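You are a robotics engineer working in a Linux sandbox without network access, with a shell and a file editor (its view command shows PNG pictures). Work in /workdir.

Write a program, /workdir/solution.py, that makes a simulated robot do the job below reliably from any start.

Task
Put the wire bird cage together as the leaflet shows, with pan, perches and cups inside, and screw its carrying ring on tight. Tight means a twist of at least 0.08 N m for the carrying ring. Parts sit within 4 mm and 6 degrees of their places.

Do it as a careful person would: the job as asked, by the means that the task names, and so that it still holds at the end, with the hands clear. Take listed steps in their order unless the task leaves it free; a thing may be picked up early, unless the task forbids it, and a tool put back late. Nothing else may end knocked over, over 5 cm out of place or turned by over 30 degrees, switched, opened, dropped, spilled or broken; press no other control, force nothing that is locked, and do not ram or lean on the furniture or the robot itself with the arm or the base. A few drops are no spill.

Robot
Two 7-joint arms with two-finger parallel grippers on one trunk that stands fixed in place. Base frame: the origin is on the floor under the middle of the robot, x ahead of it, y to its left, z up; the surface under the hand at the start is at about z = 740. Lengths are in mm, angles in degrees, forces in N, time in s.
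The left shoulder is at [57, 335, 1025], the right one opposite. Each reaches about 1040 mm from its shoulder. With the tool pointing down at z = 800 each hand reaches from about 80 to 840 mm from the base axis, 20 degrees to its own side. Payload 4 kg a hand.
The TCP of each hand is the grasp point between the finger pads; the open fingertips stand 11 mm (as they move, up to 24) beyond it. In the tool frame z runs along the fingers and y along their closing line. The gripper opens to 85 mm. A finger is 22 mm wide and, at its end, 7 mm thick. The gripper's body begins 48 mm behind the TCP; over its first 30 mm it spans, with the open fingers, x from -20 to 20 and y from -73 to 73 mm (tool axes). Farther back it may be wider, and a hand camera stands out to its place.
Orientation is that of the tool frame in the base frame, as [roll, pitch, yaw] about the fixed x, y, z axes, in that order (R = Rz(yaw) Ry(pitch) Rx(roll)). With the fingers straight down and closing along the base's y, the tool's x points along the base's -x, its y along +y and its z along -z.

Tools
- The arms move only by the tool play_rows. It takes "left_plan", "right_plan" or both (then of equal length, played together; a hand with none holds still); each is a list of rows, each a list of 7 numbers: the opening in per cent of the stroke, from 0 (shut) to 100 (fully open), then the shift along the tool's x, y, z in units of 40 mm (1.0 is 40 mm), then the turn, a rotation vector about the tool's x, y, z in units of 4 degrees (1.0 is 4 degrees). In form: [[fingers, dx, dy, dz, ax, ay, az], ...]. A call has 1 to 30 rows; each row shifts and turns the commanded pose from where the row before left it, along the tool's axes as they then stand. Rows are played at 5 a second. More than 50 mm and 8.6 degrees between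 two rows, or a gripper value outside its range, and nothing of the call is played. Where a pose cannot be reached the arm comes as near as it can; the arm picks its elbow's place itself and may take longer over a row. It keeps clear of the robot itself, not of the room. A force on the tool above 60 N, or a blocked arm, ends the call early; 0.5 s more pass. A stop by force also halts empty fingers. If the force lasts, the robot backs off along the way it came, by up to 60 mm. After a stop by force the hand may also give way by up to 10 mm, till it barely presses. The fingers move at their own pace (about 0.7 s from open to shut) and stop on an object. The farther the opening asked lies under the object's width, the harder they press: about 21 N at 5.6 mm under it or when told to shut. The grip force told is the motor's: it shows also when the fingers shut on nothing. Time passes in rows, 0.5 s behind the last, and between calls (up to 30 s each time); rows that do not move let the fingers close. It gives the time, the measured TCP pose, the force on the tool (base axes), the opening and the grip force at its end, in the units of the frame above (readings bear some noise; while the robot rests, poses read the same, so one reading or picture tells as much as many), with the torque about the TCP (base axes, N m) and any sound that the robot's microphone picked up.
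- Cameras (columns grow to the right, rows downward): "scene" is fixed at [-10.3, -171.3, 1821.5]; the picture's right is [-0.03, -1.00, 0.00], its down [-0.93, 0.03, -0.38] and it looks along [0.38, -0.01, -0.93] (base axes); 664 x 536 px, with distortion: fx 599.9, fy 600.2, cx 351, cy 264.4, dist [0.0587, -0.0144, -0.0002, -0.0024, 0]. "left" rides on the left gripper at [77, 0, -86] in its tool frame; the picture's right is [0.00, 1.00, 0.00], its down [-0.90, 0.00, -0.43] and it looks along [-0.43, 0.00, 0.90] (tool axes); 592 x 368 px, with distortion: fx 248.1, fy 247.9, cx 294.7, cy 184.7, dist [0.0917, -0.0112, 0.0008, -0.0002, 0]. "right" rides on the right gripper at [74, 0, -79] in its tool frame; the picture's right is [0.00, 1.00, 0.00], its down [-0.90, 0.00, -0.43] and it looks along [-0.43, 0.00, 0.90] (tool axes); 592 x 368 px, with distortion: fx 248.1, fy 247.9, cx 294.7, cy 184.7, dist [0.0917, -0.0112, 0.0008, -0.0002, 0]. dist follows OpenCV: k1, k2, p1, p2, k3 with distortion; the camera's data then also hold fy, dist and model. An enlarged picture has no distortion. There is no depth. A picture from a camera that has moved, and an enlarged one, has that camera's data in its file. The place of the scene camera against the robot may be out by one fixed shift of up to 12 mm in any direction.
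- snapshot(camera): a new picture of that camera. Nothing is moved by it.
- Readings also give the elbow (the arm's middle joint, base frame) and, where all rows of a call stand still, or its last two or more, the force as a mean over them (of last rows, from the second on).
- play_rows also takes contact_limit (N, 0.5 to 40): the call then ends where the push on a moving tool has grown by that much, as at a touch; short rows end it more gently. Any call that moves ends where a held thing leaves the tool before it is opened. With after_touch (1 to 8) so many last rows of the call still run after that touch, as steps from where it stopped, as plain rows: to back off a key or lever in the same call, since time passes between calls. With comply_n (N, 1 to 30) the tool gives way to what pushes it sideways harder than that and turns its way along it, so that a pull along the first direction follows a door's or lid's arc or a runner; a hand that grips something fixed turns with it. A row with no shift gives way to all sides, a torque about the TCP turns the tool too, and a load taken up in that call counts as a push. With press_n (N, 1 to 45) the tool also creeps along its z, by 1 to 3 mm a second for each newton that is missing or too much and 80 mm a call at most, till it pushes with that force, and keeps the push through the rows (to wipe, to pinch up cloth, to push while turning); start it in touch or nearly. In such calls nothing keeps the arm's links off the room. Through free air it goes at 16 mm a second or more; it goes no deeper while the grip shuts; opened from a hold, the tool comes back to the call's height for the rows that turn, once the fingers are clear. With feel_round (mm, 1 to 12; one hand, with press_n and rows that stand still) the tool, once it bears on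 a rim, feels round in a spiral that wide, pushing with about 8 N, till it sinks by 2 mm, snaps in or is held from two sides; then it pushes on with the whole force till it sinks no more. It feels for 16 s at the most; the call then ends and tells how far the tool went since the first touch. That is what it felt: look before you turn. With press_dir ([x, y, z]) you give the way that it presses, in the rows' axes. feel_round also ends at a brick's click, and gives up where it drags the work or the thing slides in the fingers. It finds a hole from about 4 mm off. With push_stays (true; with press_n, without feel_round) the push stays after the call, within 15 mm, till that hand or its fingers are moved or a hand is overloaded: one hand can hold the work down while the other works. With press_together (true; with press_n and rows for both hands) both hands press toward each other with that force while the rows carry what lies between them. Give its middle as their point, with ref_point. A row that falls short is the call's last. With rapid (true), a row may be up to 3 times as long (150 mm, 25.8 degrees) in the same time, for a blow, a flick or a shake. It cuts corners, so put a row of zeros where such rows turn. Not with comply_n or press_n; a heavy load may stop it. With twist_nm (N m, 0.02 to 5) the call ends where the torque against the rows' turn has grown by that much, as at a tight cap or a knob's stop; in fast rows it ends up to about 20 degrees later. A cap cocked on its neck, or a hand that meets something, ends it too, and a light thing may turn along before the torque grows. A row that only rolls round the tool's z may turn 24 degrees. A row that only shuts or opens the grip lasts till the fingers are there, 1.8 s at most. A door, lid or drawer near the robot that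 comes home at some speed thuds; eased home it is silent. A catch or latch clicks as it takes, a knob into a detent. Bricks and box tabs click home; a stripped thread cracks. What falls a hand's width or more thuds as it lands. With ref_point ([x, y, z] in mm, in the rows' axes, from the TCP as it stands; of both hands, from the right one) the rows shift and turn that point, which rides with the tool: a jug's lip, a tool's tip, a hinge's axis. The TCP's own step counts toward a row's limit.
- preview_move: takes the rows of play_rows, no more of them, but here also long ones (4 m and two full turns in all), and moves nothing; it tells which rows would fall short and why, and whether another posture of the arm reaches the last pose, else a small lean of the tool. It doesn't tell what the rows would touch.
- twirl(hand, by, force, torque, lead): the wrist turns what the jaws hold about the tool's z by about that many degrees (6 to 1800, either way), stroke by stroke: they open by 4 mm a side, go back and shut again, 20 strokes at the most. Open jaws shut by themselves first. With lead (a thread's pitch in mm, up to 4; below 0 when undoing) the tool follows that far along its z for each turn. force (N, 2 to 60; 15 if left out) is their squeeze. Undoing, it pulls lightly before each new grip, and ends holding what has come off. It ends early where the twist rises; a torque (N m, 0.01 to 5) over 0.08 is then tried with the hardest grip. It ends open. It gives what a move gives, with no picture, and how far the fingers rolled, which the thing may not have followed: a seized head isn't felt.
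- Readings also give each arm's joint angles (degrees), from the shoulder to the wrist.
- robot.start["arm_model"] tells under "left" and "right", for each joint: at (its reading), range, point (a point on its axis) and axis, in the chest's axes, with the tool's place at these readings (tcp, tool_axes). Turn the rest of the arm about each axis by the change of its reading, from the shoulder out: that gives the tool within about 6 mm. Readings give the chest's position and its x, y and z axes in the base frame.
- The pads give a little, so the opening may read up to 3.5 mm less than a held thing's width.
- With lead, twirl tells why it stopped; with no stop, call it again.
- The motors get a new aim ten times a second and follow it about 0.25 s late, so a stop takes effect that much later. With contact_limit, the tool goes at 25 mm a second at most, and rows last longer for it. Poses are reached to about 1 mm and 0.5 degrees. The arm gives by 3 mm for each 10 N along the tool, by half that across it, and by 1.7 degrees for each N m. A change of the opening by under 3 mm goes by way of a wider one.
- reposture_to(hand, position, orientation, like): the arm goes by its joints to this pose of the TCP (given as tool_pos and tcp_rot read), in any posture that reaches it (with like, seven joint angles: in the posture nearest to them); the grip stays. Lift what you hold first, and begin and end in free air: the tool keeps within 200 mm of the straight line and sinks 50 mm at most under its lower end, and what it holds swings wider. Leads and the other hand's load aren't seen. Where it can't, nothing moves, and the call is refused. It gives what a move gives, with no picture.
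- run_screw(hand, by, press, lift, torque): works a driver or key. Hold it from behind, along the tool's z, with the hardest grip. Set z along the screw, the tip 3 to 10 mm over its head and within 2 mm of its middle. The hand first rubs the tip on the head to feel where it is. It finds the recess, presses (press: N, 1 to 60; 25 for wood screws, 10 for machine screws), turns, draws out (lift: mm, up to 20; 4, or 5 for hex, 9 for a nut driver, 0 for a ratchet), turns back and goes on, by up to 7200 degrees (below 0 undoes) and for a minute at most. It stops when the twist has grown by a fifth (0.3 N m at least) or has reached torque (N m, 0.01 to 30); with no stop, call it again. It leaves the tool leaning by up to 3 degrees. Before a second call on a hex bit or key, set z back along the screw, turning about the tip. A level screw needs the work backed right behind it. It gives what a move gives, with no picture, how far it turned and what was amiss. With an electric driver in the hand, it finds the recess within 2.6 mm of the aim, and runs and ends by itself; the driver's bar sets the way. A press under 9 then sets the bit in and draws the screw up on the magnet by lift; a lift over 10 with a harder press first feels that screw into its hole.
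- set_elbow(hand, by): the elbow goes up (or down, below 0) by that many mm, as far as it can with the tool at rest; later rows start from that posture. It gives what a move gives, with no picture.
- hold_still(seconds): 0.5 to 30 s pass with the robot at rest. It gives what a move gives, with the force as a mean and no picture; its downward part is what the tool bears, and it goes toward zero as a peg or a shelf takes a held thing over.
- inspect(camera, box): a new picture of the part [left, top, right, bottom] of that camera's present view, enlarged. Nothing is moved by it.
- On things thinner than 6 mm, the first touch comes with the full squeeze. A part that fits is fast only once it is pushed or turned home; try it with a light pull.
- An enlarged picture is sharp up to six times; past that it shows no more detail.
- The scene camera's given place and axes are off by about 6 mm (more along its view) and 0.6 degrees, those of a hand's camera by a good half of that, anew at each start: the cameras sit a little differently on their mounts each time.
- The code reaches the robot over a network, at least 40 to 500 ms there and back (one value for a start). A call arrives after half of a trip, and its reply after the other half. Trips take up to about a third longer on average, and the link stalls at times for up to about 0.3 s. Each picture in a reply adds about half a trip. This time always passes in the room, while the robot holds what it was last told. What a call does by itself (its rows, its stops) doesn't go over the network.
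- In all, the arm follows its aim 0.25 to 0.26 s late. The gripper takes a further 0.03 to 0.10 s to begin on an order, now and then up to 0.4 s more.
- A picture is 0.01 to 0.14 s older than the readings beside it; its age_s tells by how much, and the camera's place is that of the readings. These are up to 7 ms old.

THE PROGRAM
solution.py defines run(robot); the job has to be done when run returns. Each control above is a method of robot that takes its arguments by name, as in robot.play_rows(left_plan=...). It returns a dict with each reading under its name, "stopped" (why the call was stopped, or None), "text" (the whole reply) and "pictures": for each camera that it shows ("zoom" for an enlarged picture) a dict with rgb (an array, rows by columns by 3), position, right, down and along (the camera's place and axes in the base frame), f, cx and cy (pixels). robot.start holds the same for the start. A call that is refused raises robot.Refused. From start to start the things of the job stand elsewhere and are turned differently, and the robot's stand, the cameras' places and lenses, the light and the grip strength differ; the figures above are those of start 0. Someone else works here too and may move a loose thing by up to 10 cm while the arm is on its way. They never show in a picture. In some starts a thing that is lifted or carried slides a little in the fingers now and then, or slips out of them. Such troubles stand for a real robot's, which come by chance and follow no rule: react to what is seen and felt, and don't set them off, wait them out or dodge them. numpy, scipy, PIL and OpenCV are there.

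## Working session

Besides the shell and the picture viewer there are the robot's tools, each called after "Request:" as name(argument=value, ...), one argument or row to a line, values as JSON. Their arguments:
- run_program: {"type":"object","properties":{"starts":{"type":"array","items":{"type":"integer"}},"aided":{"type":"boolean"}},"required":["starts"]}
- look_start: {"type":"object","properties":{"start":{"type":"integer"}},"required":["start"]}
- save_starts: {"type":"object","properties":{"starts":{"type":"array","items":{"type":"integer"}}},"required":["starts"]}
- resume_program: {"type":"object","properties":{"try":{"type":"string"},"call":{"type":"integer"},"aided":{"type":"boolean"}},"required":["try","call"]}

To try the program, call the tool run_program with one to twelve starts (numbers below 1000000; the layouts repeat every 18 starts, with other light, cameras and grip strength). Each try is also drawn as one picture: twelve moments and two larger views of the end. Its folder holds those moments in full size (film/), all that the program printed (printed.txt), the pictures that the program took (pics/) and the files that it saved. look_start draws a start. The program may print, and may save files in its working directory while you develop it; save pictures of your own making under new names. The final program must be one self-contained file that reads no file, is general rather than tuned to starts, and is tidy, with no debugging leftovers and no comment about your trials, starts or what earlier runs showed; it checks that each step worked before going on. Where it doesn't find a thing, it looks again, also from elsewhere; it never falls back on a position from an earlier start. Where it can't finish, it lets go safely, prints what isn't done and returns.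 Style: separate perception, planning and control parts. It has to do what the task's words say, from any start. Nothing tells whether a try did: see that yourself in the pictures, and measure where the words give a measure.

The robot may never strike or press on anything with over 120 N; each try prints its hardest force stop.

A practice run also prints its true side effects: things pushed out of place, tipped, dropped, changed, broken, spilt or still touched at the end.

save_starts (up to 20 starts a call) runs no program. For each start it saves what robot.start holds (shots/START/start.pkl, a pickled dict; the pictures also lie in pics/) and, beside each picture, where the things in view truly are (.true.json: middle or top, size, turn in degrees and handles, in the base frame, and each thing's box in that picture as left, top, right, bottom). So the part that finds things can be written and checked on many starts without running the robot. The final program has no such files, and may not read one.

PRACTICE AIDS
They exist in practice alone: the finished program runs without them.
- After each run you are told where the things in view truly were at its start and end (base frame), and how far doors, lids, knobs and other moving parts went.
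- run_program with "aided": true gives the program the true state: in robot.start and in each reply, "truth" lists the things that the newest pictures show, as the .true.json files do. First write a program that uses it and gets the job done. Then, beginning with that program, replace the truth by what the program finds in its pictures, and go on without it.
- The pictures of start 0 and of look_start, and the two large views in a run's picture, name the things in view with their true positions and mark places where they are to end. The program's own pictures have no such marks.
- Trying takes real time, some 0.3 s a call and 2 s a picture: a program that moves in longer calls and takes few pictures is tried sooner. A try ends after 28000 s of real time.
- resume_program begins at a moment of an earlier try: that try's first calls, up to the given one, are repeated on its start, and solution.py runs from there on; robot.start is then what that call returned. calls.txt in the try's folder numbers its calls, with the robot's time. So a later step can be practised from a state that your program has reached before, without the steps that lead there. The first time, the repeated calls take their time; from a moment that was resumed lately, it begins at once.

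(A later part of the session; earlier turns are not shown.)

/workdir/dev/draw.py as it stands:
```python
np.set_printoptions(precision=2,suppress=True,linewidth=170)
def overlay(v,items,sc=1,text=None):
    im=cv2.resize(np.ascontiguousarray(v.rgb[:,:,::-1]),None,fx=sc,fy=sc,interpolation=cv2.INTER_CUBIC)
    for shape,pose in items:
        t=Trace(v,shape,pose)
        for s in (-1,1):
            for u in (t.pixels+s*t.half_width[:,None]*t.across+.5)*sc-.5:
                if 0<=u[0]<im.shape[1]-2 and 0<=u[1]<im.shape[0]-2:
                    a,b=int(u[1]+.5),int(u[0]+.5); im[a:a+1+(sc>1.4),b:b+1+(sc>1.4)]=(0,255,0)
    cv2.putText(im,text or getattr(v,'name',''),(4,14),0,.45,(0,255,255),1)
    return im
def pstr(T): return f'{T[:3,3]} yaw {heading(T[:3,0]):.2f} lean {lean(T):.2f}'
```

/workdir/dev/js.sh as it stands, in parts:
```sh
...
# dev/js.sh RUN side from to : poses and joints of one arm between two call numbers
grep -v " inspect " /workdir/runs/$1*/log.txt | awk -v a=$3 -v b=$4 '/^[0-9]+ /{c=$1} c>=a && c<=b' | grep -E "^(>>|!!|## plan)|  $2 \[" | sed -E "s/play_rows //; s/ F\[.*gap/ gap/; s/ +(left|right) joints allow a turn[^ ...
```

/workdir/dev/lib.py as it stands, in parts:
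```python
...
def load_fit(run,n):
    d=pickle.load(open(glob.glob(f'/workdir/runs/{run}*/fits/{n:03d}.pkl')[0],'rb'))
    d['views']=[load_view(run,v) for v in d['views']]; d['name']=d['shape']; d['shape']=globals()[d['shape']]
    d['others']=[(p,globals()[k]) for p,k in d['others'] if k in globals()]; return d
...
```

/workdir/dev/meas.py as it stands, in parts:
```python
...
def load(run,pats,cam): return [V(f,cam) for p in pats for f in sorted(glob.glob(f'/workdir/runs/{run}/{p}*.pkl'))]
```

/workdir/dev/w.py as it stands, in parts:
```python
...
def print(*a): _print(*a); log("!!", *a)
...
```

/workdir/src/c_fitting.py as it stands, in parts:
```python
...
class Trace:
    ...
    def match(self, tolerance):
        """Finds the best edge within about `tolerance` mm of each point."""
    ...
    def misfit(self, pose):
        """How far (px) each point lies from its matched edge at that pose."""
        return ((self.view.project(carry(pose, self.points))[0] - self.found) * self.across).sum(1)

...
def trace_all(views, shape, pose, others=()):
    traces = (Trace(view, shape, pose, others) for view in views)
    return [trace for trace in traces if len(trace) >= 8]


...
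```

```bash
cd /workdir; for s in 54 55 57 62 65; do echo == $s; grep -v " inspect " runs/026_start$s/log.txt | awk '/## plan pan/{p=1} /## DONE/{p=0} p' | grep -A7 -E "^>> lower" | sed -E "s/play_rows //; s/ J\[.*//; s/'(left|right)_plan'/n/; s/, 'press_dir.*\]\}//" | cut -c1-200; grep -v " inspect " runs/026_start$s/log.txt | awk '/## plan pan/{p=1} /## DONE/{p=0} p' | grep -E "fit.*PAN" | cut -c1-130; done
```

```text
== 54
>> lower cpu 112
63 214.9 {n: 3, 'comply_n': 30.0, 'contact_limit': 3}  r [528.3, -163.9, 784.5] [179.5, -1.5, -94.5] F[0.5, 0.8, -0.4] M[0.1, -0.08, -0.02] gap 2.8
64 217.1 {n: 6, 'press_n': 4  r [528.5, -163.6, 784.5] [179.5, -1.5, -94.5] F[0.0, 0.3, 2.2] M[0.0, -0.05, 0.0] gap 2.8
## landed [-0.44  0.1   1.72  0.13 -0.42 -0.32] [0.  0.3 2.2]
65 218.6 {n: 1}  r [528.4, -163.5, 782.4] [179.5, -1.5, -94.5] F[0.1, 0.0, 0.9] M[0.02, 0.0, 0.02] gap 22.8
66 221.5 {n: 10, 'comply_n': 30.0}  r [528.9, -163.3, 958.9] [179.6, -1.4, -94.5] F[0.3, -1.0, 0.5] M[-0.02, 0.01, 0.0] gap 22.8
>> check cpu 112
  fit 54 BASE q=0.85 n=600 [ 468.06 -180.69  741.64] yaw 86.43 lean 0.04 moved [ 0.33 -0.23 -0.2  -0.01 -0.08  0.28] ['v034_c67l']
  fit 49 PAN q=0.95 n=184 [ 325.97 -434.14  750.02] yaw -89.98 lean 0.17 moved [-1.55  1.47  1.82 -0.31  0.01  0.04] ['v028_c46r']
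  fit 50 PAN q=0.91 n=135 [ 464.7  -187.71  918.78] yaw -92.72 lean 0.43 moved [ 4.65 -1.32  0.36  0.09 -0.1   1.27] ['v029_c53l']
  fit 52 PAN q=0.91 n=812 [ 470.04 -177.27  896.59] yaw -94.57 lean 1.32 moved [-3.82  1.48  0.01  0.3   1.21 -0.85] ['v030_c56l',
  fit 55 PAN q=0.94 n=127 [ 466.09 -181.25  754.87] yaw -93.89 lean 0.67 moved [ 0.69 -1.93 -0.77 -0.48 -0.5  -0.32] ['v034_c67l']
== 55
>> lower cpu 105
60 178.5 {n: 2, 'comply_n': 30.0, 'contact_limit': 3}  r [503.3, -98.2, 784.9] [-179.9, -0.2, 6.4] F[-0.6, 0.3, -1.5] M[0.05, 0.12, -0.02] gap 2.8
61 180.3 {n: 6, 'press_n': 4  r [503.7, -98.3, 783.5] [180.0, -0.3, 6.4] F[-0.3, -1.4, 3.3] M[0.01, -0.21, -0.01] gap 2.8
## landed [ 0.4  -0.03 -0.37  0.19 -0.05 -0.11] [-0.3 -1.4  3.3]
62 181.2 {n: 1}  r [503.4, -97.8, 782.0] [180.0, -0.2, 6.4] F[-1.0, 1.0, 2.5] M[-0.05, 0.05, -0.03] gap 22.8
63 183.8 {n: 10, 'comply_n': 30.0}  r [503.7, -98.8, 956.7] [180.0, -0.3, 6.4] F[0.6, 0.0, -0.2] M[0.03, -0.01, 0.0] gap 22.8
>> check cpu 105
  fit 52 BASE q=0.85 n=600 [ 530.35 -152.9   741.56] yaw -173.62 lean 0.05 moved [ 0.95 -1.39  1.03 -0.24  0.1   0.07] ['v032_c64l']
--
>> lower cpu 127
102 272.4 {n: 2, 'comply_n': 30.0, 'contact_limit': 3}  r [518.1, -213.3, 786.1] [-179.1, 0.5, 6.2] F[0.0, 0.4, -1.4] M[-0.05, 0.0, -0.01] gap 2.7
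103 274.1 {n: 6, 'press_n': 4  r [518.8, -213.1, 784.2] [-179.1, 0.2, 6.2] F[-0.3, 0.0, 1.2] M[-0.01, -0.23, 0.02] gap 2.7
## landed [-0.15 -0.1  -0.35  0.14  0.32  0.2 ] [-0.3  0.   1.2]
104 275.3 {n: 1}  r [518.7, -213.5, 782.0] [-178.9, 0.5, 6.2] F[0.0, 0.4, -0.3] M[-0.01, -0.02, 0.01] gap 22.6
105 277.9 {n: 10, 'comply_n': 30.0}  r [519.6, -213.3, 958.2] [-178.9, 0.5, 6.2] F[0.7, 0.2, -0.1] M[0.0, 0.01, -0.02] gap 22.6
>> check cpu 128
  fit 67 BASE q=0.83 n=600 [ 530.89 -152.21  741.51] yaw -173.56 lean 0.05 moved [ 0.97 -1.03  0.    0.02  0.01  0.02] ['v047_c106l']
  fit 47 PAN q=0.93 n=231 [ 377.7  -384.31  751.14] yaw -90.04 lean 0.65 moved [-2.01 -2.49  2.96 -0.21  0.07  0.1 ] ['v026_c43r']
  fit 48 PAN q=0.88 n=118 [ 534.27 -155.11  920.41] yaw 7.09 lean 0.59 moved [ 1.4  -1.47 -0.94  0.64  0.01  0.83] ['v027_c50l']
  fit 50 PAN q=1.00 n=492 [ 531.08 -148.45  768.65] yaw 5.20 lean 0.77 moved [-0.39  2.78 -0.65 -0.53  0.13 -1.08] ['v028_c53l', '
  fit 53 PAN q=0.91 n=153 [ 527.21 -153.65  760.62] yaw 8.18 lean 1.89 moved [-3.23 -0.39  5.06  1.36 -1.36  1.81] ['v032_c64l']
  fit 55 PAN q=0.87 n=559 [ 532.1  -158.51  756.68] yaw 6.78 lean 0.41 moved [ 0.28 -4.99  0.61 -0.33 -0.19  0.28] ['v033_c66r', '
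  fit 56 PAN q=0.89 n=332 [ 533.6  -157.86  755.13] yaw 6.57 lean 0.38 moved [ 1.84 -4.51 -0.94 -0.24  0.16  0.07] ['v037_c75r', '
  fit 57 PAN q=0.85 n=565 [ 532.75 -158.46  755.44] yaw 6.48 lean 0.92 moved [-0.91 -0.5   0.3  -0.21  0.53 -0.09] ['v039_c79r', '
  fit 58 PAN q=0.90 n=567 [ 532.05 -157.93  756.35] yaw 6.88 lean 0.25 moved [-2.11  2.54  4.22 -0.18 -0.18  1.  ] ['v039_c79r', '
  fit 59 PAN q=0.82 n=565 [ 532.62 -158.47  755.4 ] yaw -173.04 lean 0.58 moved [ 2.63 -4.02  7.05  0.5   0.29  0.34] ['v039_c79r'
  fit 60 PAN q=0.56 n=521 [ 503.51 -162.98  754.03] yaw -173.11 lean 0.98 moved [0.7  0.09 3.05 0.97 0.1  0.36] ['v039_c79r', 'v04
  fit 61 PAN q=0.58 n=519 [ 503.39 -163.05  753.95] yaw 6.84 lean 1.01 moved [ 0.24  4.69  6.95 -1.   -0.04  0.46] ['v039_c79r', '
  fit 62 PAN q=0.98 n=234 [ 532.62 -159.31  755.9 ] yaw -173.17 lean 0.30 moved [-0.41  1.44 -0.46  0.12 -0.16 -0.05] ['v041_c83r'
  fit 63 PAN q=0.93 n=151 [ 532.49 -156.88  919.74] yaw -173.21 lean 0.65 moved [-0.04  3.78 -1.07  0.75  0.04  0.47] ['v042_c92l'
  fit 65 PAN q=0.99 n=580 [ 531.61 -150.32  768.68] yaw -173.38 lean 0.97 moved [ 0.01 -2.29 -0.73  0.25  0.31 -0.18] ['v043_c95l'
  fit 68 PAN q=0.99 n=142 [ 532.01 -148.89  755.31] yaw -173.58 lean 0.64 moved [-1.47 -3.17 -0.2   0.57  0.37 -0.01] ['v047_c106l
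== 57
>> lower cpu 106
60 180.4 {n: 2, 'comply_n': 30.0, 'contact_limit': 3}  r [360.2, -117.3, 785.5] [-179.7, 0.5, 15.9] F[-0.2, 0.2, -0.2] M[0.01, 0.01, 0.0] gap 2.6
61 182.4 {n: 6, 'press_n': 4  r [360.4, -117.4, 783.7] [-179.8, 0.3, 15.9] F[-1.0, -0.5, 3.4] M[0.09, -0.31, 0.02] gap 2.6
## landed [ 0.25  0.44  0.07 -0.27 -0.13  0.23] [-1.  -0.5  3.4]
62 183.6 {n: 1}  r [360.2, -117.5, 782.0] [-179.5, 0.7, 15.9] F[-0.9, -0.6, 1.6] M[-0.01, -0.05, -0.02] gap 23.0
63 186.4 {n: 10, 'comply_n': 30.0}  r [361.4, -117.6, 957.0] [-179.4, 0.6, 15.9] F[0.4, 0.4, 0.2] M[-0.02, 0.02, 0.0] gap 23.0
>> check cpu 106
  fit 53 BASE q=0.81 n=600 [ 395.92 -168.12  741.21] yaw 16.25 lean 0.04 moved [-0.27 -1.54  0.2  -0.31  0.01  0.05] ['v032_c64l']
  fit 48 PAN q=0.99 n=186 [ 350.4  -469.09  750.41] yaw -93.02 lean 0.29 moved [-0.22  2.03  2.45  0.07  0.44 -0.23] ['v026_c42r']
  fit 49 PAN q=0.98 n=81 [ 393.66 -168.86  919.19] yaw 15.80 lean 0.66 moved [ 0.08  0.38 -0.89  0.4   0.26 -0.09] ['v027_c49l']
  fit 51 PAN q=0.99 n=577 [ 396.27 -164.49  768.52] yaw 16.84 lean 0.75 moved [ 0.67  2.86  0.37 -0.52 -0.41  0.54] ['v028_c52l', 
  fit 54 PAN q=0.95 n=110 [ 399.46 -171.87  757.36] yaw 16.43 lean 0.35 moved [ 2.37 -4.6   2.14 -0.16 -0.26  0.18] ['v032_c64l']
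  fit 56 PAN q=0.65 n=500 [ 395.84 -168.6   756.34] yaw 15.69 lean 0.62 moved [ 0.64 -0.63  0.52  0.63 -0.16 -0.29] ['v033_c67r', 
== 62
>> lower cpu 117
63 195.7 {n: 3, 'comply_n': 30.0, 'contact_limit': 3}  r [454.2, -103.9, 785.2] [179.3, -0.7, -10.3] F[-0.3, 0.8, 0.6] M[0.05, 0.13, 0.01] gap 3.0
64 197.5 {n: 6, 'press_n': 4  r [454.1, -103.9, 785.2] [179.3, -0.8, -10.3] F[-1.8, -1.3, 4.1] M[0.02, -0.03, 0.01] gap 3.0
## landed [ 0.64  0.09  0.49  0.14  0.09 -0.  ] [-1.8 -1.3  4.1]
65 198.5 {n: 1}  r [453.9, -103.7, 783.5] [179.2, -0.8, -10.3] F[0.5, 0.5, 0.0] M[-0.01, 0.01, 0.03] gap 22.6
66 201.2 {n: 10, 'comply_n': 30.0}  r [453.8, -103.2, 955.8] [179.3, -0.8, -10.3] F[0.5, -0.3, 0.1] M[0.03, 0.02, 0.0] gap 22.6
>> check cpu 117
  fit 68 BASE q=0.75 n=600 [ 463.39 -165.06  740.31] yaw -10.61 lean 0.19 moved [-1.26  1.02  1.27 -0.05  0.09 -0.32] ['v034_c67l']
  fit 63 PAN q=0.97 n=184 [ 346.86 -439.61  751.78] yaw -93.39 lean 0.32 moved [-1.07  1.99  3.71  0.08  0.43 -0.25] ['v028_c46r']
  fit 64 PAN q=0.95 n=92 [ 466.67 -163.9   915.74] yaw -9.83 lean 0.81 moved [ 2.47 -0.12 -2.99  0.96  0.14  0.86] ['v029_c53l']
  fit 66 PAN q=0.92 n=569 [ 463.44 -163.34  767.64] yaw -11.30 lean 0.17 moved [-1.12  0.53 -1.19  0.02  0.16 -0.96] ['v030_c56l',
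  fit 69 PAN q=0.88 n=125 [ 461.18 -163.16  757.69] yaw -9.70 lean 0.29 moved [-2.47  1.44  3.39  0.24 -0.06  0.9 ] ['v034_c67l']
== 65
>> lower cpu 102
62 181.5 {n: 2, 'comply_n': 30.0, 'contact_limit': 3}  r [433.4, -124.7, 785.8] [178.5, -0.4, 31.3] F[-0.6, 0.0, -0.7] M[0.05, 0.04, 0.0] gap 3.1
63 183.3 {n: 6, 'press_n': 4  r [433.6, -124.2, 785.2] [178.5, -0.4, 31.3] F[-0.7, -1.3, 3.2] M[0.0, 0.15, 0.02] gap 3.1
## landed [ 0.72 -0.45  0.79 -0.22  0.06 -0.18] [-0.7 -1.3  3.2]
64 185.1 {n: 1}  r [433.5, -124.3, 785.2] [178.5, -0.4, 31.3] F[-0.5, -0.4, 0.8] M[-0.01, 0.0, -0.01] gap 22.7
65 187.8 {n: 10, 'comply_n': 30.0}  r [433.9, -124.6, 957.2] [178.5, -0.6, 31.2] F[-0.1, -1.3, 0.2] M[0.01, -0.02, 0.02] gap 22.7
>> check cpu 102
  fit 51 BASE q=0.85 n=600 [ 480.64 -163.59  741.45] yaw 31.59 lean 0.11 moved [0.05 0.57 0.69 0.17 0.07 0.11] ['v032_c66l']
  fit 46 PAN q=0.99 n=183 [ 438.32 -464.26  750.87] yaw 95.95 lean 0.94 moved [ 0.02 -0.15 -0.27 -0.23 -0.24  0.25] ['v026_c43r']
  fit 47 PAN q=0.93 n=123 [ 483.04 -166.66  919.16] yaw 31.39 lean 1.79 moved [ 2.63 -2.28 -1.92  1.76  0.26 -0.78] ['v027_c50l']
  fit 49 PAN q=0.99 n=476 [ 477.45 -161.01  767.02] yaw 33.00 lean 0.42 moved [-2.55  4.23 -1.46 -0.49  0.24  1.02] ['v028_c53l', 
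  fit 52 PAN q=0.98 n=206 [ 481.37 -164.52  754.38] yaw 31.29 lean 0.24 moved [ 0.15 -1.17 -1.07 -0.22  0.15 -0.3 ] ['v032_c66l']
```

```bash
cd /workdir; for s in 55 61; do echo "=== $s"; grep -v " inspect " runs/026_start$s/log.txt | grep -B9 -A6 -E "^!!.*free way" | sed -E "s/play_rows //; s/ F\[.*gap/ gap/; s/ +(left|right) joints allow a turn[^|]*//; s/\.[0-9]([],])/\1/g" | cut -c1-200; done; echo; grep -v " inspect " runs/026_start56/log.txt | grep -B12 -E "^!!.*not where" | sed -E "s/play_rows //; s/ F\[.*gap/ gap/; s/ +(left|right) joints allow a turn[^|]*//; s/\.[0-9]([],])/\1/g" | cut -c1-200
```

```text
=== 55
>> pick cpu 113
82 225.6 {'right_plan': 23}  r [519, -219, 842] [179, -0, 7] gap 28.5 J[35, 38, 33, 99, -26, 50, 17]
  fit 62 PAN q=0.98 n=234 [ 532.62 -159.31  755.9 ] yaw -173.17 lean 0.30 moved [-0.41  1.44 -0.46  0.12 -0.16 -0.05] ['v041_c83r']
84 227.3 {'right_plan': 4, 'comply_n': 30.0}  r [519, -220, 812] [179, 0, 6] gap 28.5 J[34, 41, 31, 100, -28, 47, 17]
85 229.0 {'right_plan': 5, 'comply_n': 30, 'contact_limit': 4}  r [520, -220, 784] [179, 0, 6] gap 28.5 J[32, 44, 29, 101, -29, 43, 19]
86 230.2 {'right_plan': 1}  r [519, -220, 784] [179, 0, 6] gap 2.7 J[32, 44, 29, 101, -29, 43, 19]
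87 231.8 {'right_plan': 5, 'comply_n': 30.0}  r [520, -221, 829] [179, 0, 6] gap 2.7 J[34, 40, 32, 99, -26, 49, 16]
>> set_in cpu 113
88 237.7 {'left_plan': 1}  l [401, 469, 1092] [-179, -0, 156] gap 85.2 J[-17, 8, 6, 90, -1, 83, -133]
!! Setback: there is no free way for the right hand.
>> recover cpu 123
89 244.3 {'right_plan': 7, 'comply_n': 30.0}  r [520, -220, 939] [179, 0, 6] gap 2.7 J[36, 30, 35, 91, -18, 65, 10]
>> set_in cpu 123
90 245.3 {'right_plan': 2}  r [518, -214, 949] [-179, 0, 6] gap 2.7 J[37, 30, 35, 90, -18, 66, 9]
91 249.6 {'left_plan': 15}  l [586, 7, 932] [-179, 29, 72] gap 85.2 J[6, 49, -24, 63, -12, 69, -90]
  fit 63 PAN q=0.93 n=151 [ 532.49 -156.88  919.74] yaw -173.21 lean 0.65 moved [-0.04  3.78 -1.07  0.75  0.04  0.47] ['v042_c92l']
=== 61
317 617.8 {'left_plan': 6, 'press_n': 4, 'press_dir': [0.263873049965373, -0.006733826410583815, 0.9645339128739042]}  l [320, -232, 906] [179, 14, -90] gap 9.6 J[62, 67, -33, 25, 34, 106, 15]
## landed [-0.95 53.48  0.83 -0.36  0.14 -0.14] [-0.2  1.4  2]
## stuck [-0.95 53.48  0.83 -0.36  0.14 -0.14]
318 619.0 {'left_plan': 3, 'comply_n': 30.0}  l [320, -232, 917] [179, 15, -90] gap 9.6 J[63, 67, -33, 22, 34, 109, 16]
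!! Setback: the perch does not go in.
>> recover cpu 180
319 620.4 {'left_plan': 5, 'comply_n': 30.0}  l [320, -231, 960] [179, 15, -90] gap 9.6 J[66, 69, -31, 8, 35, 118, 22]  left hand out of reach, approached as far as the arm can: row 4 (row 4: joint 6 
>> set_in cpu 180
320 621.6 {'right_plan': 1}  r [398, -469, 1093] [-179, 0, 174] gap 28.5 J[-11, 7, 13, 90, -2, 82, -161]
!! Setback: there is no free way for the left hand.
>> recover cpu 181
>> put_down  cpu 181
321 627.5 {'left_plan': 19}  l [348, 21, 814] [177, 15, -6] gap 9.6 J[33, 41, -9, 98, -6, 53, -30]
  fit 126 PERCH q=0.75 n=177 [351.66  20.78 806.99] yaw 84.58 lean 87.14 moved [ 0.03 -1.33  0.75 -3.29 -0.14  0.02] ['v103_c322l']
323 629.0 {'left_plan': 3, 'comply_n': 30.0}  l [346, 23, 801] [177, 18, -6] gap 9.6 J[32, 44, -9, 96, -7, 55, -29]
324 630.9 {'left_plan': 6, 'comply_n': 30, 'contact_limit': 2.5}  l [346, 23, 775] [177, 18, -6] gap 9.6 J[32, 46, -9, 97, -7, 52, -29] STOP stopped in row 6 (left hand): the force on the tool changed

>> check cpu 156
  fit 66 BASE q=0.79 n=600 [448.3  -83.33 741.24] yaw 89.10 lean 0.35 moved [ 0.81 -0.19 -0.82  0.16 -0.22  0.33] ['v034_c70l']
  fit 67 PAN q=0.97 n=132 [442.66 -82.84 753.31] yaw -91.08 lean 0.73 moved [-0.39 -5.71 -1.96  1.06 -0.14 -0.19] ['v034_c70l']
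## check pan 0.97 [-0.39 -5.71 -1.96  1.06 -0.14 -0.19]
71 233.8 {'left_plan': 30}  l [363, 243, 1042] [173, -5, 72] gap 85.1 J[71, -5, 46, 111, 11, 67, -101]
72 238.2 {'left_plan': 18}  l [399, 470, 1092] [-179, -0, -155] gap 85.1 J[34, 14, 73, 91, -13, 85, -165]
73 240.3 {'right_plan': 6}  r [489, -58, 976] [-179, 2, 86] gap 85.3 J[175, -58, 91, 78, 58, 98, 12]  right hand out of reach, approached as far as the arm can: row 3 (row 3: joint 1 at its end (1 is 
!! Setback: the right hand ended 86 mm and 5 degrees short: None.
>> recover cpu 157
>> check cpu 157
  fit 68 BASE q=0.00 n=0 [448.3  -83.33 741.24] yaw 89.10 lean 0.35 moved [0. 0. 0. 0. 0. 0.] ['v035_c74l']
  fit 69 BASE q=0.00 n=0 [448.3  -83.33 741.24] yaw 89.10 lean 0.35 moved [0. 0. 0. 0. 0. 0.] ['v035_c74l']
!! Setback: the base is not where it was.
```

```bash
cd /workdir; cp -r src /tmp/src_026; cp -r src dev/src_026; cat > /tmp/q.py <<'PYEOF'
import sys; sys.path.insert(0,'/workdir/dev')
from lib import *
np.set_printoptions(precision=2,suppress=True,linewidth=200)
def sway_q(traces,pose,deg):
    out=[]
    for t in traces:
        sways=np.array(list(itertools.product((0,-1,1,-.5,.5),repeat=2)))*np.radians(deg)*t.view.focal
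        close=(t.trust>0)&(abs(t.misfit(pose)-sways@t.across.T)<np.maximum(0.45*t.scale,0.9))
        out.append(close[close.sum(1).argmax()])
    return np.concatenate(out)
rows=[]
for run in sorted(glob.glob('/workdir/runs/026_*')):
    run=os.path.basename(run)
    for f in sorted(glob.glob(f'/workdir/runs/{run}/fits/*.pkl')):
        n=int(os.path.basename(f)[:3]); d=pickle.load(open(f,'rb'))
        if d['shape'] in (None,'?','PADS','LEAFLET') or len(d['views'])<2 or d['q']==0: continue
        d=load_fit(run,n); tr=trace_all(d['views'],d['shape'],d['pose'],d['others'])
        if not tr: continue
        for t in tr: t.match(0.35)
        rows.append((run[-2:],n,d['name'],d['q'],sway_q(tr,d['pose'],0.0).mean(),sway_q(tr,d['pose'],0.1).mean(),sum(map(len,tr)),sum(map(len,trace_all(d['views'],d['shape'],d['pose'])))))
pickle.dump(rows,open('/tmp/rows.pkl','wb'))
for name in sorted({r[2] for r in rows}):
    rs=sorted([r for r in rows if r[2]==name],key=lambda r:r[5])
    print(name,len(rs),' '.join(f"{r[3]*100:.0f}>{r[5]*100:.0f}" for r in rs[::max(1,len(rs)//45)]))
print([(r[0],r[1],round(r[3],2),round(r[5],2),r[6],r[7]) for r in rows if r[2]=='PERCH'])
PYEOF
python3 /tmp/q.py
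```

```text
BASE 58 22>25 25>26 70>71 71>71 70>72 67>76 72>77 72>78 78>78 76>79 75>79 70>80 77>81 73>81 78>83 78>83 72>83 83>84 76>85 84>85 82>86 78>86 85>86 86>87 77>88 81>88 85>88 87>88 87>89 87>89 85>89 87>89 86>90 90>90 92>92 92>92 88>93 91>93 93>94 93>94 92>94 93>95 86>95 95>96 91>96 96>96 93>96 97>96 85>96 88>96 96>97 88>97 94>97 95>97 97>97 98>98 97>99 95>100
CUP 95 30>30 30>31 32>33 33>34 33>35 35>37 34>38 37>39 37>39 41>42 41>42 42>44 42>44 44>44 43>44 44>44 42>45 45>45 47>45 45>46 45>46 46>46 46>47 52>52 60>66 63>68 63>69 73>76 72>76 79>80 79>81 79>81 77>82 80>82 80>82 80>83 80>83 83>84 78>84 75>84 80>84 79>85 83>85 77>85 80>85 85>86 85>86 82>88
DOOR_WALL 31 62>62 63>62 62>63 61>63 60>64 64>64 60>64 61>64 63>64 65>65 65>66 66>67 66>67 67>69 73>73 73>74 83>83 84>84 83>84 83>86 85>87 85>87 86>87 89>91 89>93 92>93 94>94 93>95 90>96 95>96 96>97
LONG_WALL 67 55>58 60>61 56>61 61>61 61>62 60>62 61>62 62>62 63>63 63>64 66>65 66>67 65>67 67>67 64>68 67>68 68>69 66>69 69>69 67>70 70>70 67>70 69>70 69>71 70>71 69>72 70>72 71>72 73>73 74>73 73>74 75>74 74>74 74>75 75>75 73>75 74>75 74>76 75>77 74>77 76>77 76>77 79>78 78>78 79>79 78>79 79>79 81>81 79>81 83>81 83>83 83>84 81>85 93>94 85>94 91>94 92>97 90>97 86>97 92>97 94>97 96>98 97>98 96>98 96>98 98>98 96>99
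PAN 25 56>57 58>58 65>70 76>78 79>86 83>86 82>87 85>87 84>90 89>91 85>93 90>93 91>93 92>93 89>94 87>95 94>96 87>96 98>99 98>99 99>99 99>99 99>99 99>100 100>100
PERCH 45 22>24 25>25 27>27 44>44 44>44 48>48 49>49 48>49 48>50 49>50 54>52 48>54 53>66 69>70 71>75 74>76 75>76 79>78 78>79 75>79 77>80 82>80 79>81 80>82 79>82 84>82 81>83 81>83 51>85 87>89 89>90 87>90 87>91 90>91 90>91 90>92 92>93 92>93 94>94 93>94 97>97 97>98 98>98 97>98 99>99
RACK 13 21>22 27>28 37>43 51>61 61>62 61>62 69>74 65>75 65>76 82>84 78>84 79>85 81>85
RING 45 29>27 41>43 44>44 43>44 44>45 45>47 48>47 52>51 53>53 52>53 54>56 56>56 57>57 56>57 56>57 57>58 61>62 63>63 62>63 65>67 71>70 69>71 70>72 73>72 73>73 73>74 77>77 86>85 81>85 85>85 82>85 82>86 86>86 86>86 85>86 89>89 90>89 89>89 89>90 90>90 90>90 90>90 88>91 95>95 95>95
RINGED_WALL 39 14>14 16>18 17>18 19>20 57>60 61>62 63>62 62>63 59>63 58>63 64>64 60>65 60>65 65>66 66>66 67>69 69>69 68>70 72>73 76>77 75>77 76>80 77>81 82>82 79>82 80>82 82>83 82>83 86>86 84>86 93>95 93>95 93>95 96>96 95>97 97>97 96>97 97>98 99>99
ROOF 24 22>24 36>36 36>38 41>41 79>80 82>83 81>83 81>83 84>85 87>87 83>88 83>88 87>89 81>89 82>89 87>89 86>90 88>90 87>90 89>90 88>90 91>91 84>92 92>94
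[('54', 25, np.float64(0.71), np.float64(0.75), 425, 425), ('54', 26, np.float64(0.82), np.float64(0.8), 427, 427), ('54', 90, np.float64(0.9), np.float64(0.91), 315, 315), ('54', 95, np.float64(0.89), np.float64(0.9), 310, 310), ('55', 28, np.float64(0.8), np.float64(0.82), 429, 429), ('55', 29, np.float64(0.79), np.float64(0.78), 434, 434), ('55', 101, np.float64(0.98), np.float64(0.98), 313, 313), ('55', 106, np.float64(0.92), np.float64(0.93), 310, 310), ('56', 33, np.float64(0.87), np.float64(0.91), 390, 390), ('56', 34, np.float64(0.79), np.float64(0.82), 384, 384), ('57', 29, np.float64(0.84), np.float64(0.82), 384, 384), ('57', 30, np.float64(0.81), np.float64(0.83), 379, 379), ('57', 93, np.float64(0.9), np.float64(0.92), 312, 312), ('57', 120, np.float64(0.94), np.float64(0.94), 311, 311), ('59', 25, np.float64(0.51), np.float64(0.85), 422, 422), ('59', 26, np.float64(0.53), np.float64(0.66), 431, 431), ('59', 29, np.float64(0.87), np.float64(0.9), 461, 461), ('59', 30, np.float64(0.87), np.float64(0.89), 461, 461), ('59', 32, np.float64(0.22), np.float64(0.24), 244, 426), ('59', 33, np.float64(0.75), np.float64(0.76), 458, 458), ('59', 34, np.float64(0.49), np.float64(0.5), 380, 421), ('59', 35, np.float64(0.48), np.float64(0.49), 410, 410), ('59', 36, np.float64(0.49), np.float64(0.49), 382, 422), ('59', 37, np.float64(0.48), np.float64(0.5), 384, 422), ('59', 38, np.float64(0.54), np.float64(0.52), 356, 412), ('59', 39, np.float64(0.27), np.float64(0.27), 460, 460), ('59', 40, np.float64(0.48), np.float64(0.48), 435, 435), ('59', 41, np.float64(0.44), np.float64(0.44), 479, 479), ('59', 42, np.float64(0.25), np.float64(0.25), 442, 442), ('59', 43, np.float64(0.44), np.float64(0.44), 480, 480), ('59', 44, np.float64(0.48), np.float64(0.54), 133, 451), ('59',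 46, np.float64(0.9), np.float64(0.91), 221, 453), ('59', 48, np.float64(0.69), np.float64(0.7), 247, 438), ('59', 103, np.float64(0.99), np.float64(0.99), 312, 312), ('61', 25, np.float64(0.77), np.float64(0.8), 399, 399), ('61', 26, np.float64(0.75), np.float64(0.79), 396, 396), ('61', 92, np.float64(0.97), np.float64(0.98), 310, 310), ('62', 44, np.float64(0.81), np.float64(0.83), 383, 383), ('62', 45, np.float64(0.74), np.float64(0.76), 383, 383), ('62', 102, np.float64(0.93), np.float64(0.94), 311, 311), ('62', 107, np.float64(0.92), np.float64(0.93), 309, 309), ('65', 27, np.float64(0.78), np.float64(0.79), 420, 420), ('65', 28, np.float64(0.79), np.float64(0.81), 419, 419), ('65', 87, np.float64(0.97), np.float64(0.97), 310, 310), ('65', 92, np.float64(0.97), np.float64(0.98), 305, 305)]
```

```bash
cd /workdir; for s in 62 65; do echo "=== $s"; grep -v " inspect " runs/026_start$s/log.txt | grep -B5 -A1 -E "^!!.*slipped" | sed -E "s/play_rows //; s/ +(left|right) joints allow a turn[^|]*//; s/\.[0-9]([],])/\1/g; s/ J\[[^]]*\]//" | cut -c1-260; done; grep -l "held thing left" runs/*/log.txt; grep -h -B3 "held thing left" runs/02[0-4]*/log.txt runs/01*/log.txt | sed -E "s/play_rows //; s/ +(left|right) joints allow a turn[^|]*//; s/\.[0-9]([],])/\1/g; s/ J\[[^]]*\]//" | cut -c1-240 | head -40
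```

```text
=== 62
  fit 122 ROOF q=0.94 n=600 [ 518.67 -460.01  751.26] yaw 86.65 lean 0.18 moved [-0.41 -0.47  0.67 -0.17  0.55 -0.01] ['v087_c270r']
271 636.5 {'right_plan': 4, 'comply_n': 30.0}  r [518, -459, 862] [179, -0, -63] F[-0, -0, 0] M[0.02, -0.04, 0.01] gap 49.8
272 638.2 {'right_plan': 5, 'comply_n': 30, 'contact_limit': 4}  r [518, -460, 834] [179, -0, -63] F[-0, 0, 0] M[0, 0.02, 0] gap 49.8
273 639.4 {'right_plan': 1}  r [518, -459, 835] [179, -0, -63] F[-0, 0, 0] M[0, -0.01, -0.04] gap 25.5
274 641.0 {'right_plan': 5, 'comply_n': 30.0}  r [519, -459, 880] [179, -0, -63] F[0, 0, 0] M[0.01, 0, 0] gap 0.3
!! Setback: the roof has slipped out of the fingers.
>> recover cpu 205
=== 65
282 621.9 {'right_plan': 1}  r [382, -681, 775] [177, 17, -81] F[0, 0, 0] M[0, 0, 0.02] gap 24.0
283 623.5 {'right_plan': 5, 'comply_n': 30.0}  r [382, -681, 821] [177, 17, -81] F[-0, 0, -0] M[-0.01, -0.05, -0.02] gap 24.0
>> hand_over cpu 185
  fit 111 RING q=0.95 n=265 [ 380.76 -675.89  802.86] yaw 9.63 lean 105.36 moved [-0.18  0.07  0.49 -1.83 -0.16 -0.8 ] ['v095_c284r']
285 635.5 {'right_plan': 30}  r [438, -258, 1035] [-129, 8, 20] F[-0, 2, 0] M[-0.21, -0.04, 0.08] gap 0.0 STOP stopped in row 16 (right hand): the held thing left the tool; the commanded pose is now the measured one| heard: thud | stopped in row 16 (right hand
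!! Setback: the carrying ring has slipped out of the fingers.
>> recover cpu 194
runs/021_start3/log.txt
runs/026_start65/log.txt
219 428.8 {'right_plan': 5, 'comply_n': 30, 'contact_limit': 4}  r [569, -619, 831] [-177, 1, 1] F[0, 0, 0] M[0, -0.02, -0.04] gap 49.7
220 430.0 {'right_plan': 1}  r [569, -619, 832] [-177, 1, 1] F[-0, -0, -0] M[-0.06, 0.03, 0.06] gap 25.6
221 431.6 {'right_plan': 5, 'comply_n': 30.0}  r [568, -620, 877] [-177, 1, 1] F[-0, 1, -1] M[-0.02, -0.03, 0] gap 25.6
222 436.2 {'right_plan': 25}  r [481, -425, 971] [-179, -0, 66] F[0, -0, 0] M[0.01, 0.02, 0] gap 0.0 STOP stopped in row 12 (right hand): the held thing left the tool; the commanded pose is now the measured one| stopped in row 12 (right han
## TROUBLE the right hand ended 273 mm and 69 degrees short: stopped in row 12 (right hand): the held thing left the tool; the commanded pose is now the measured one
```

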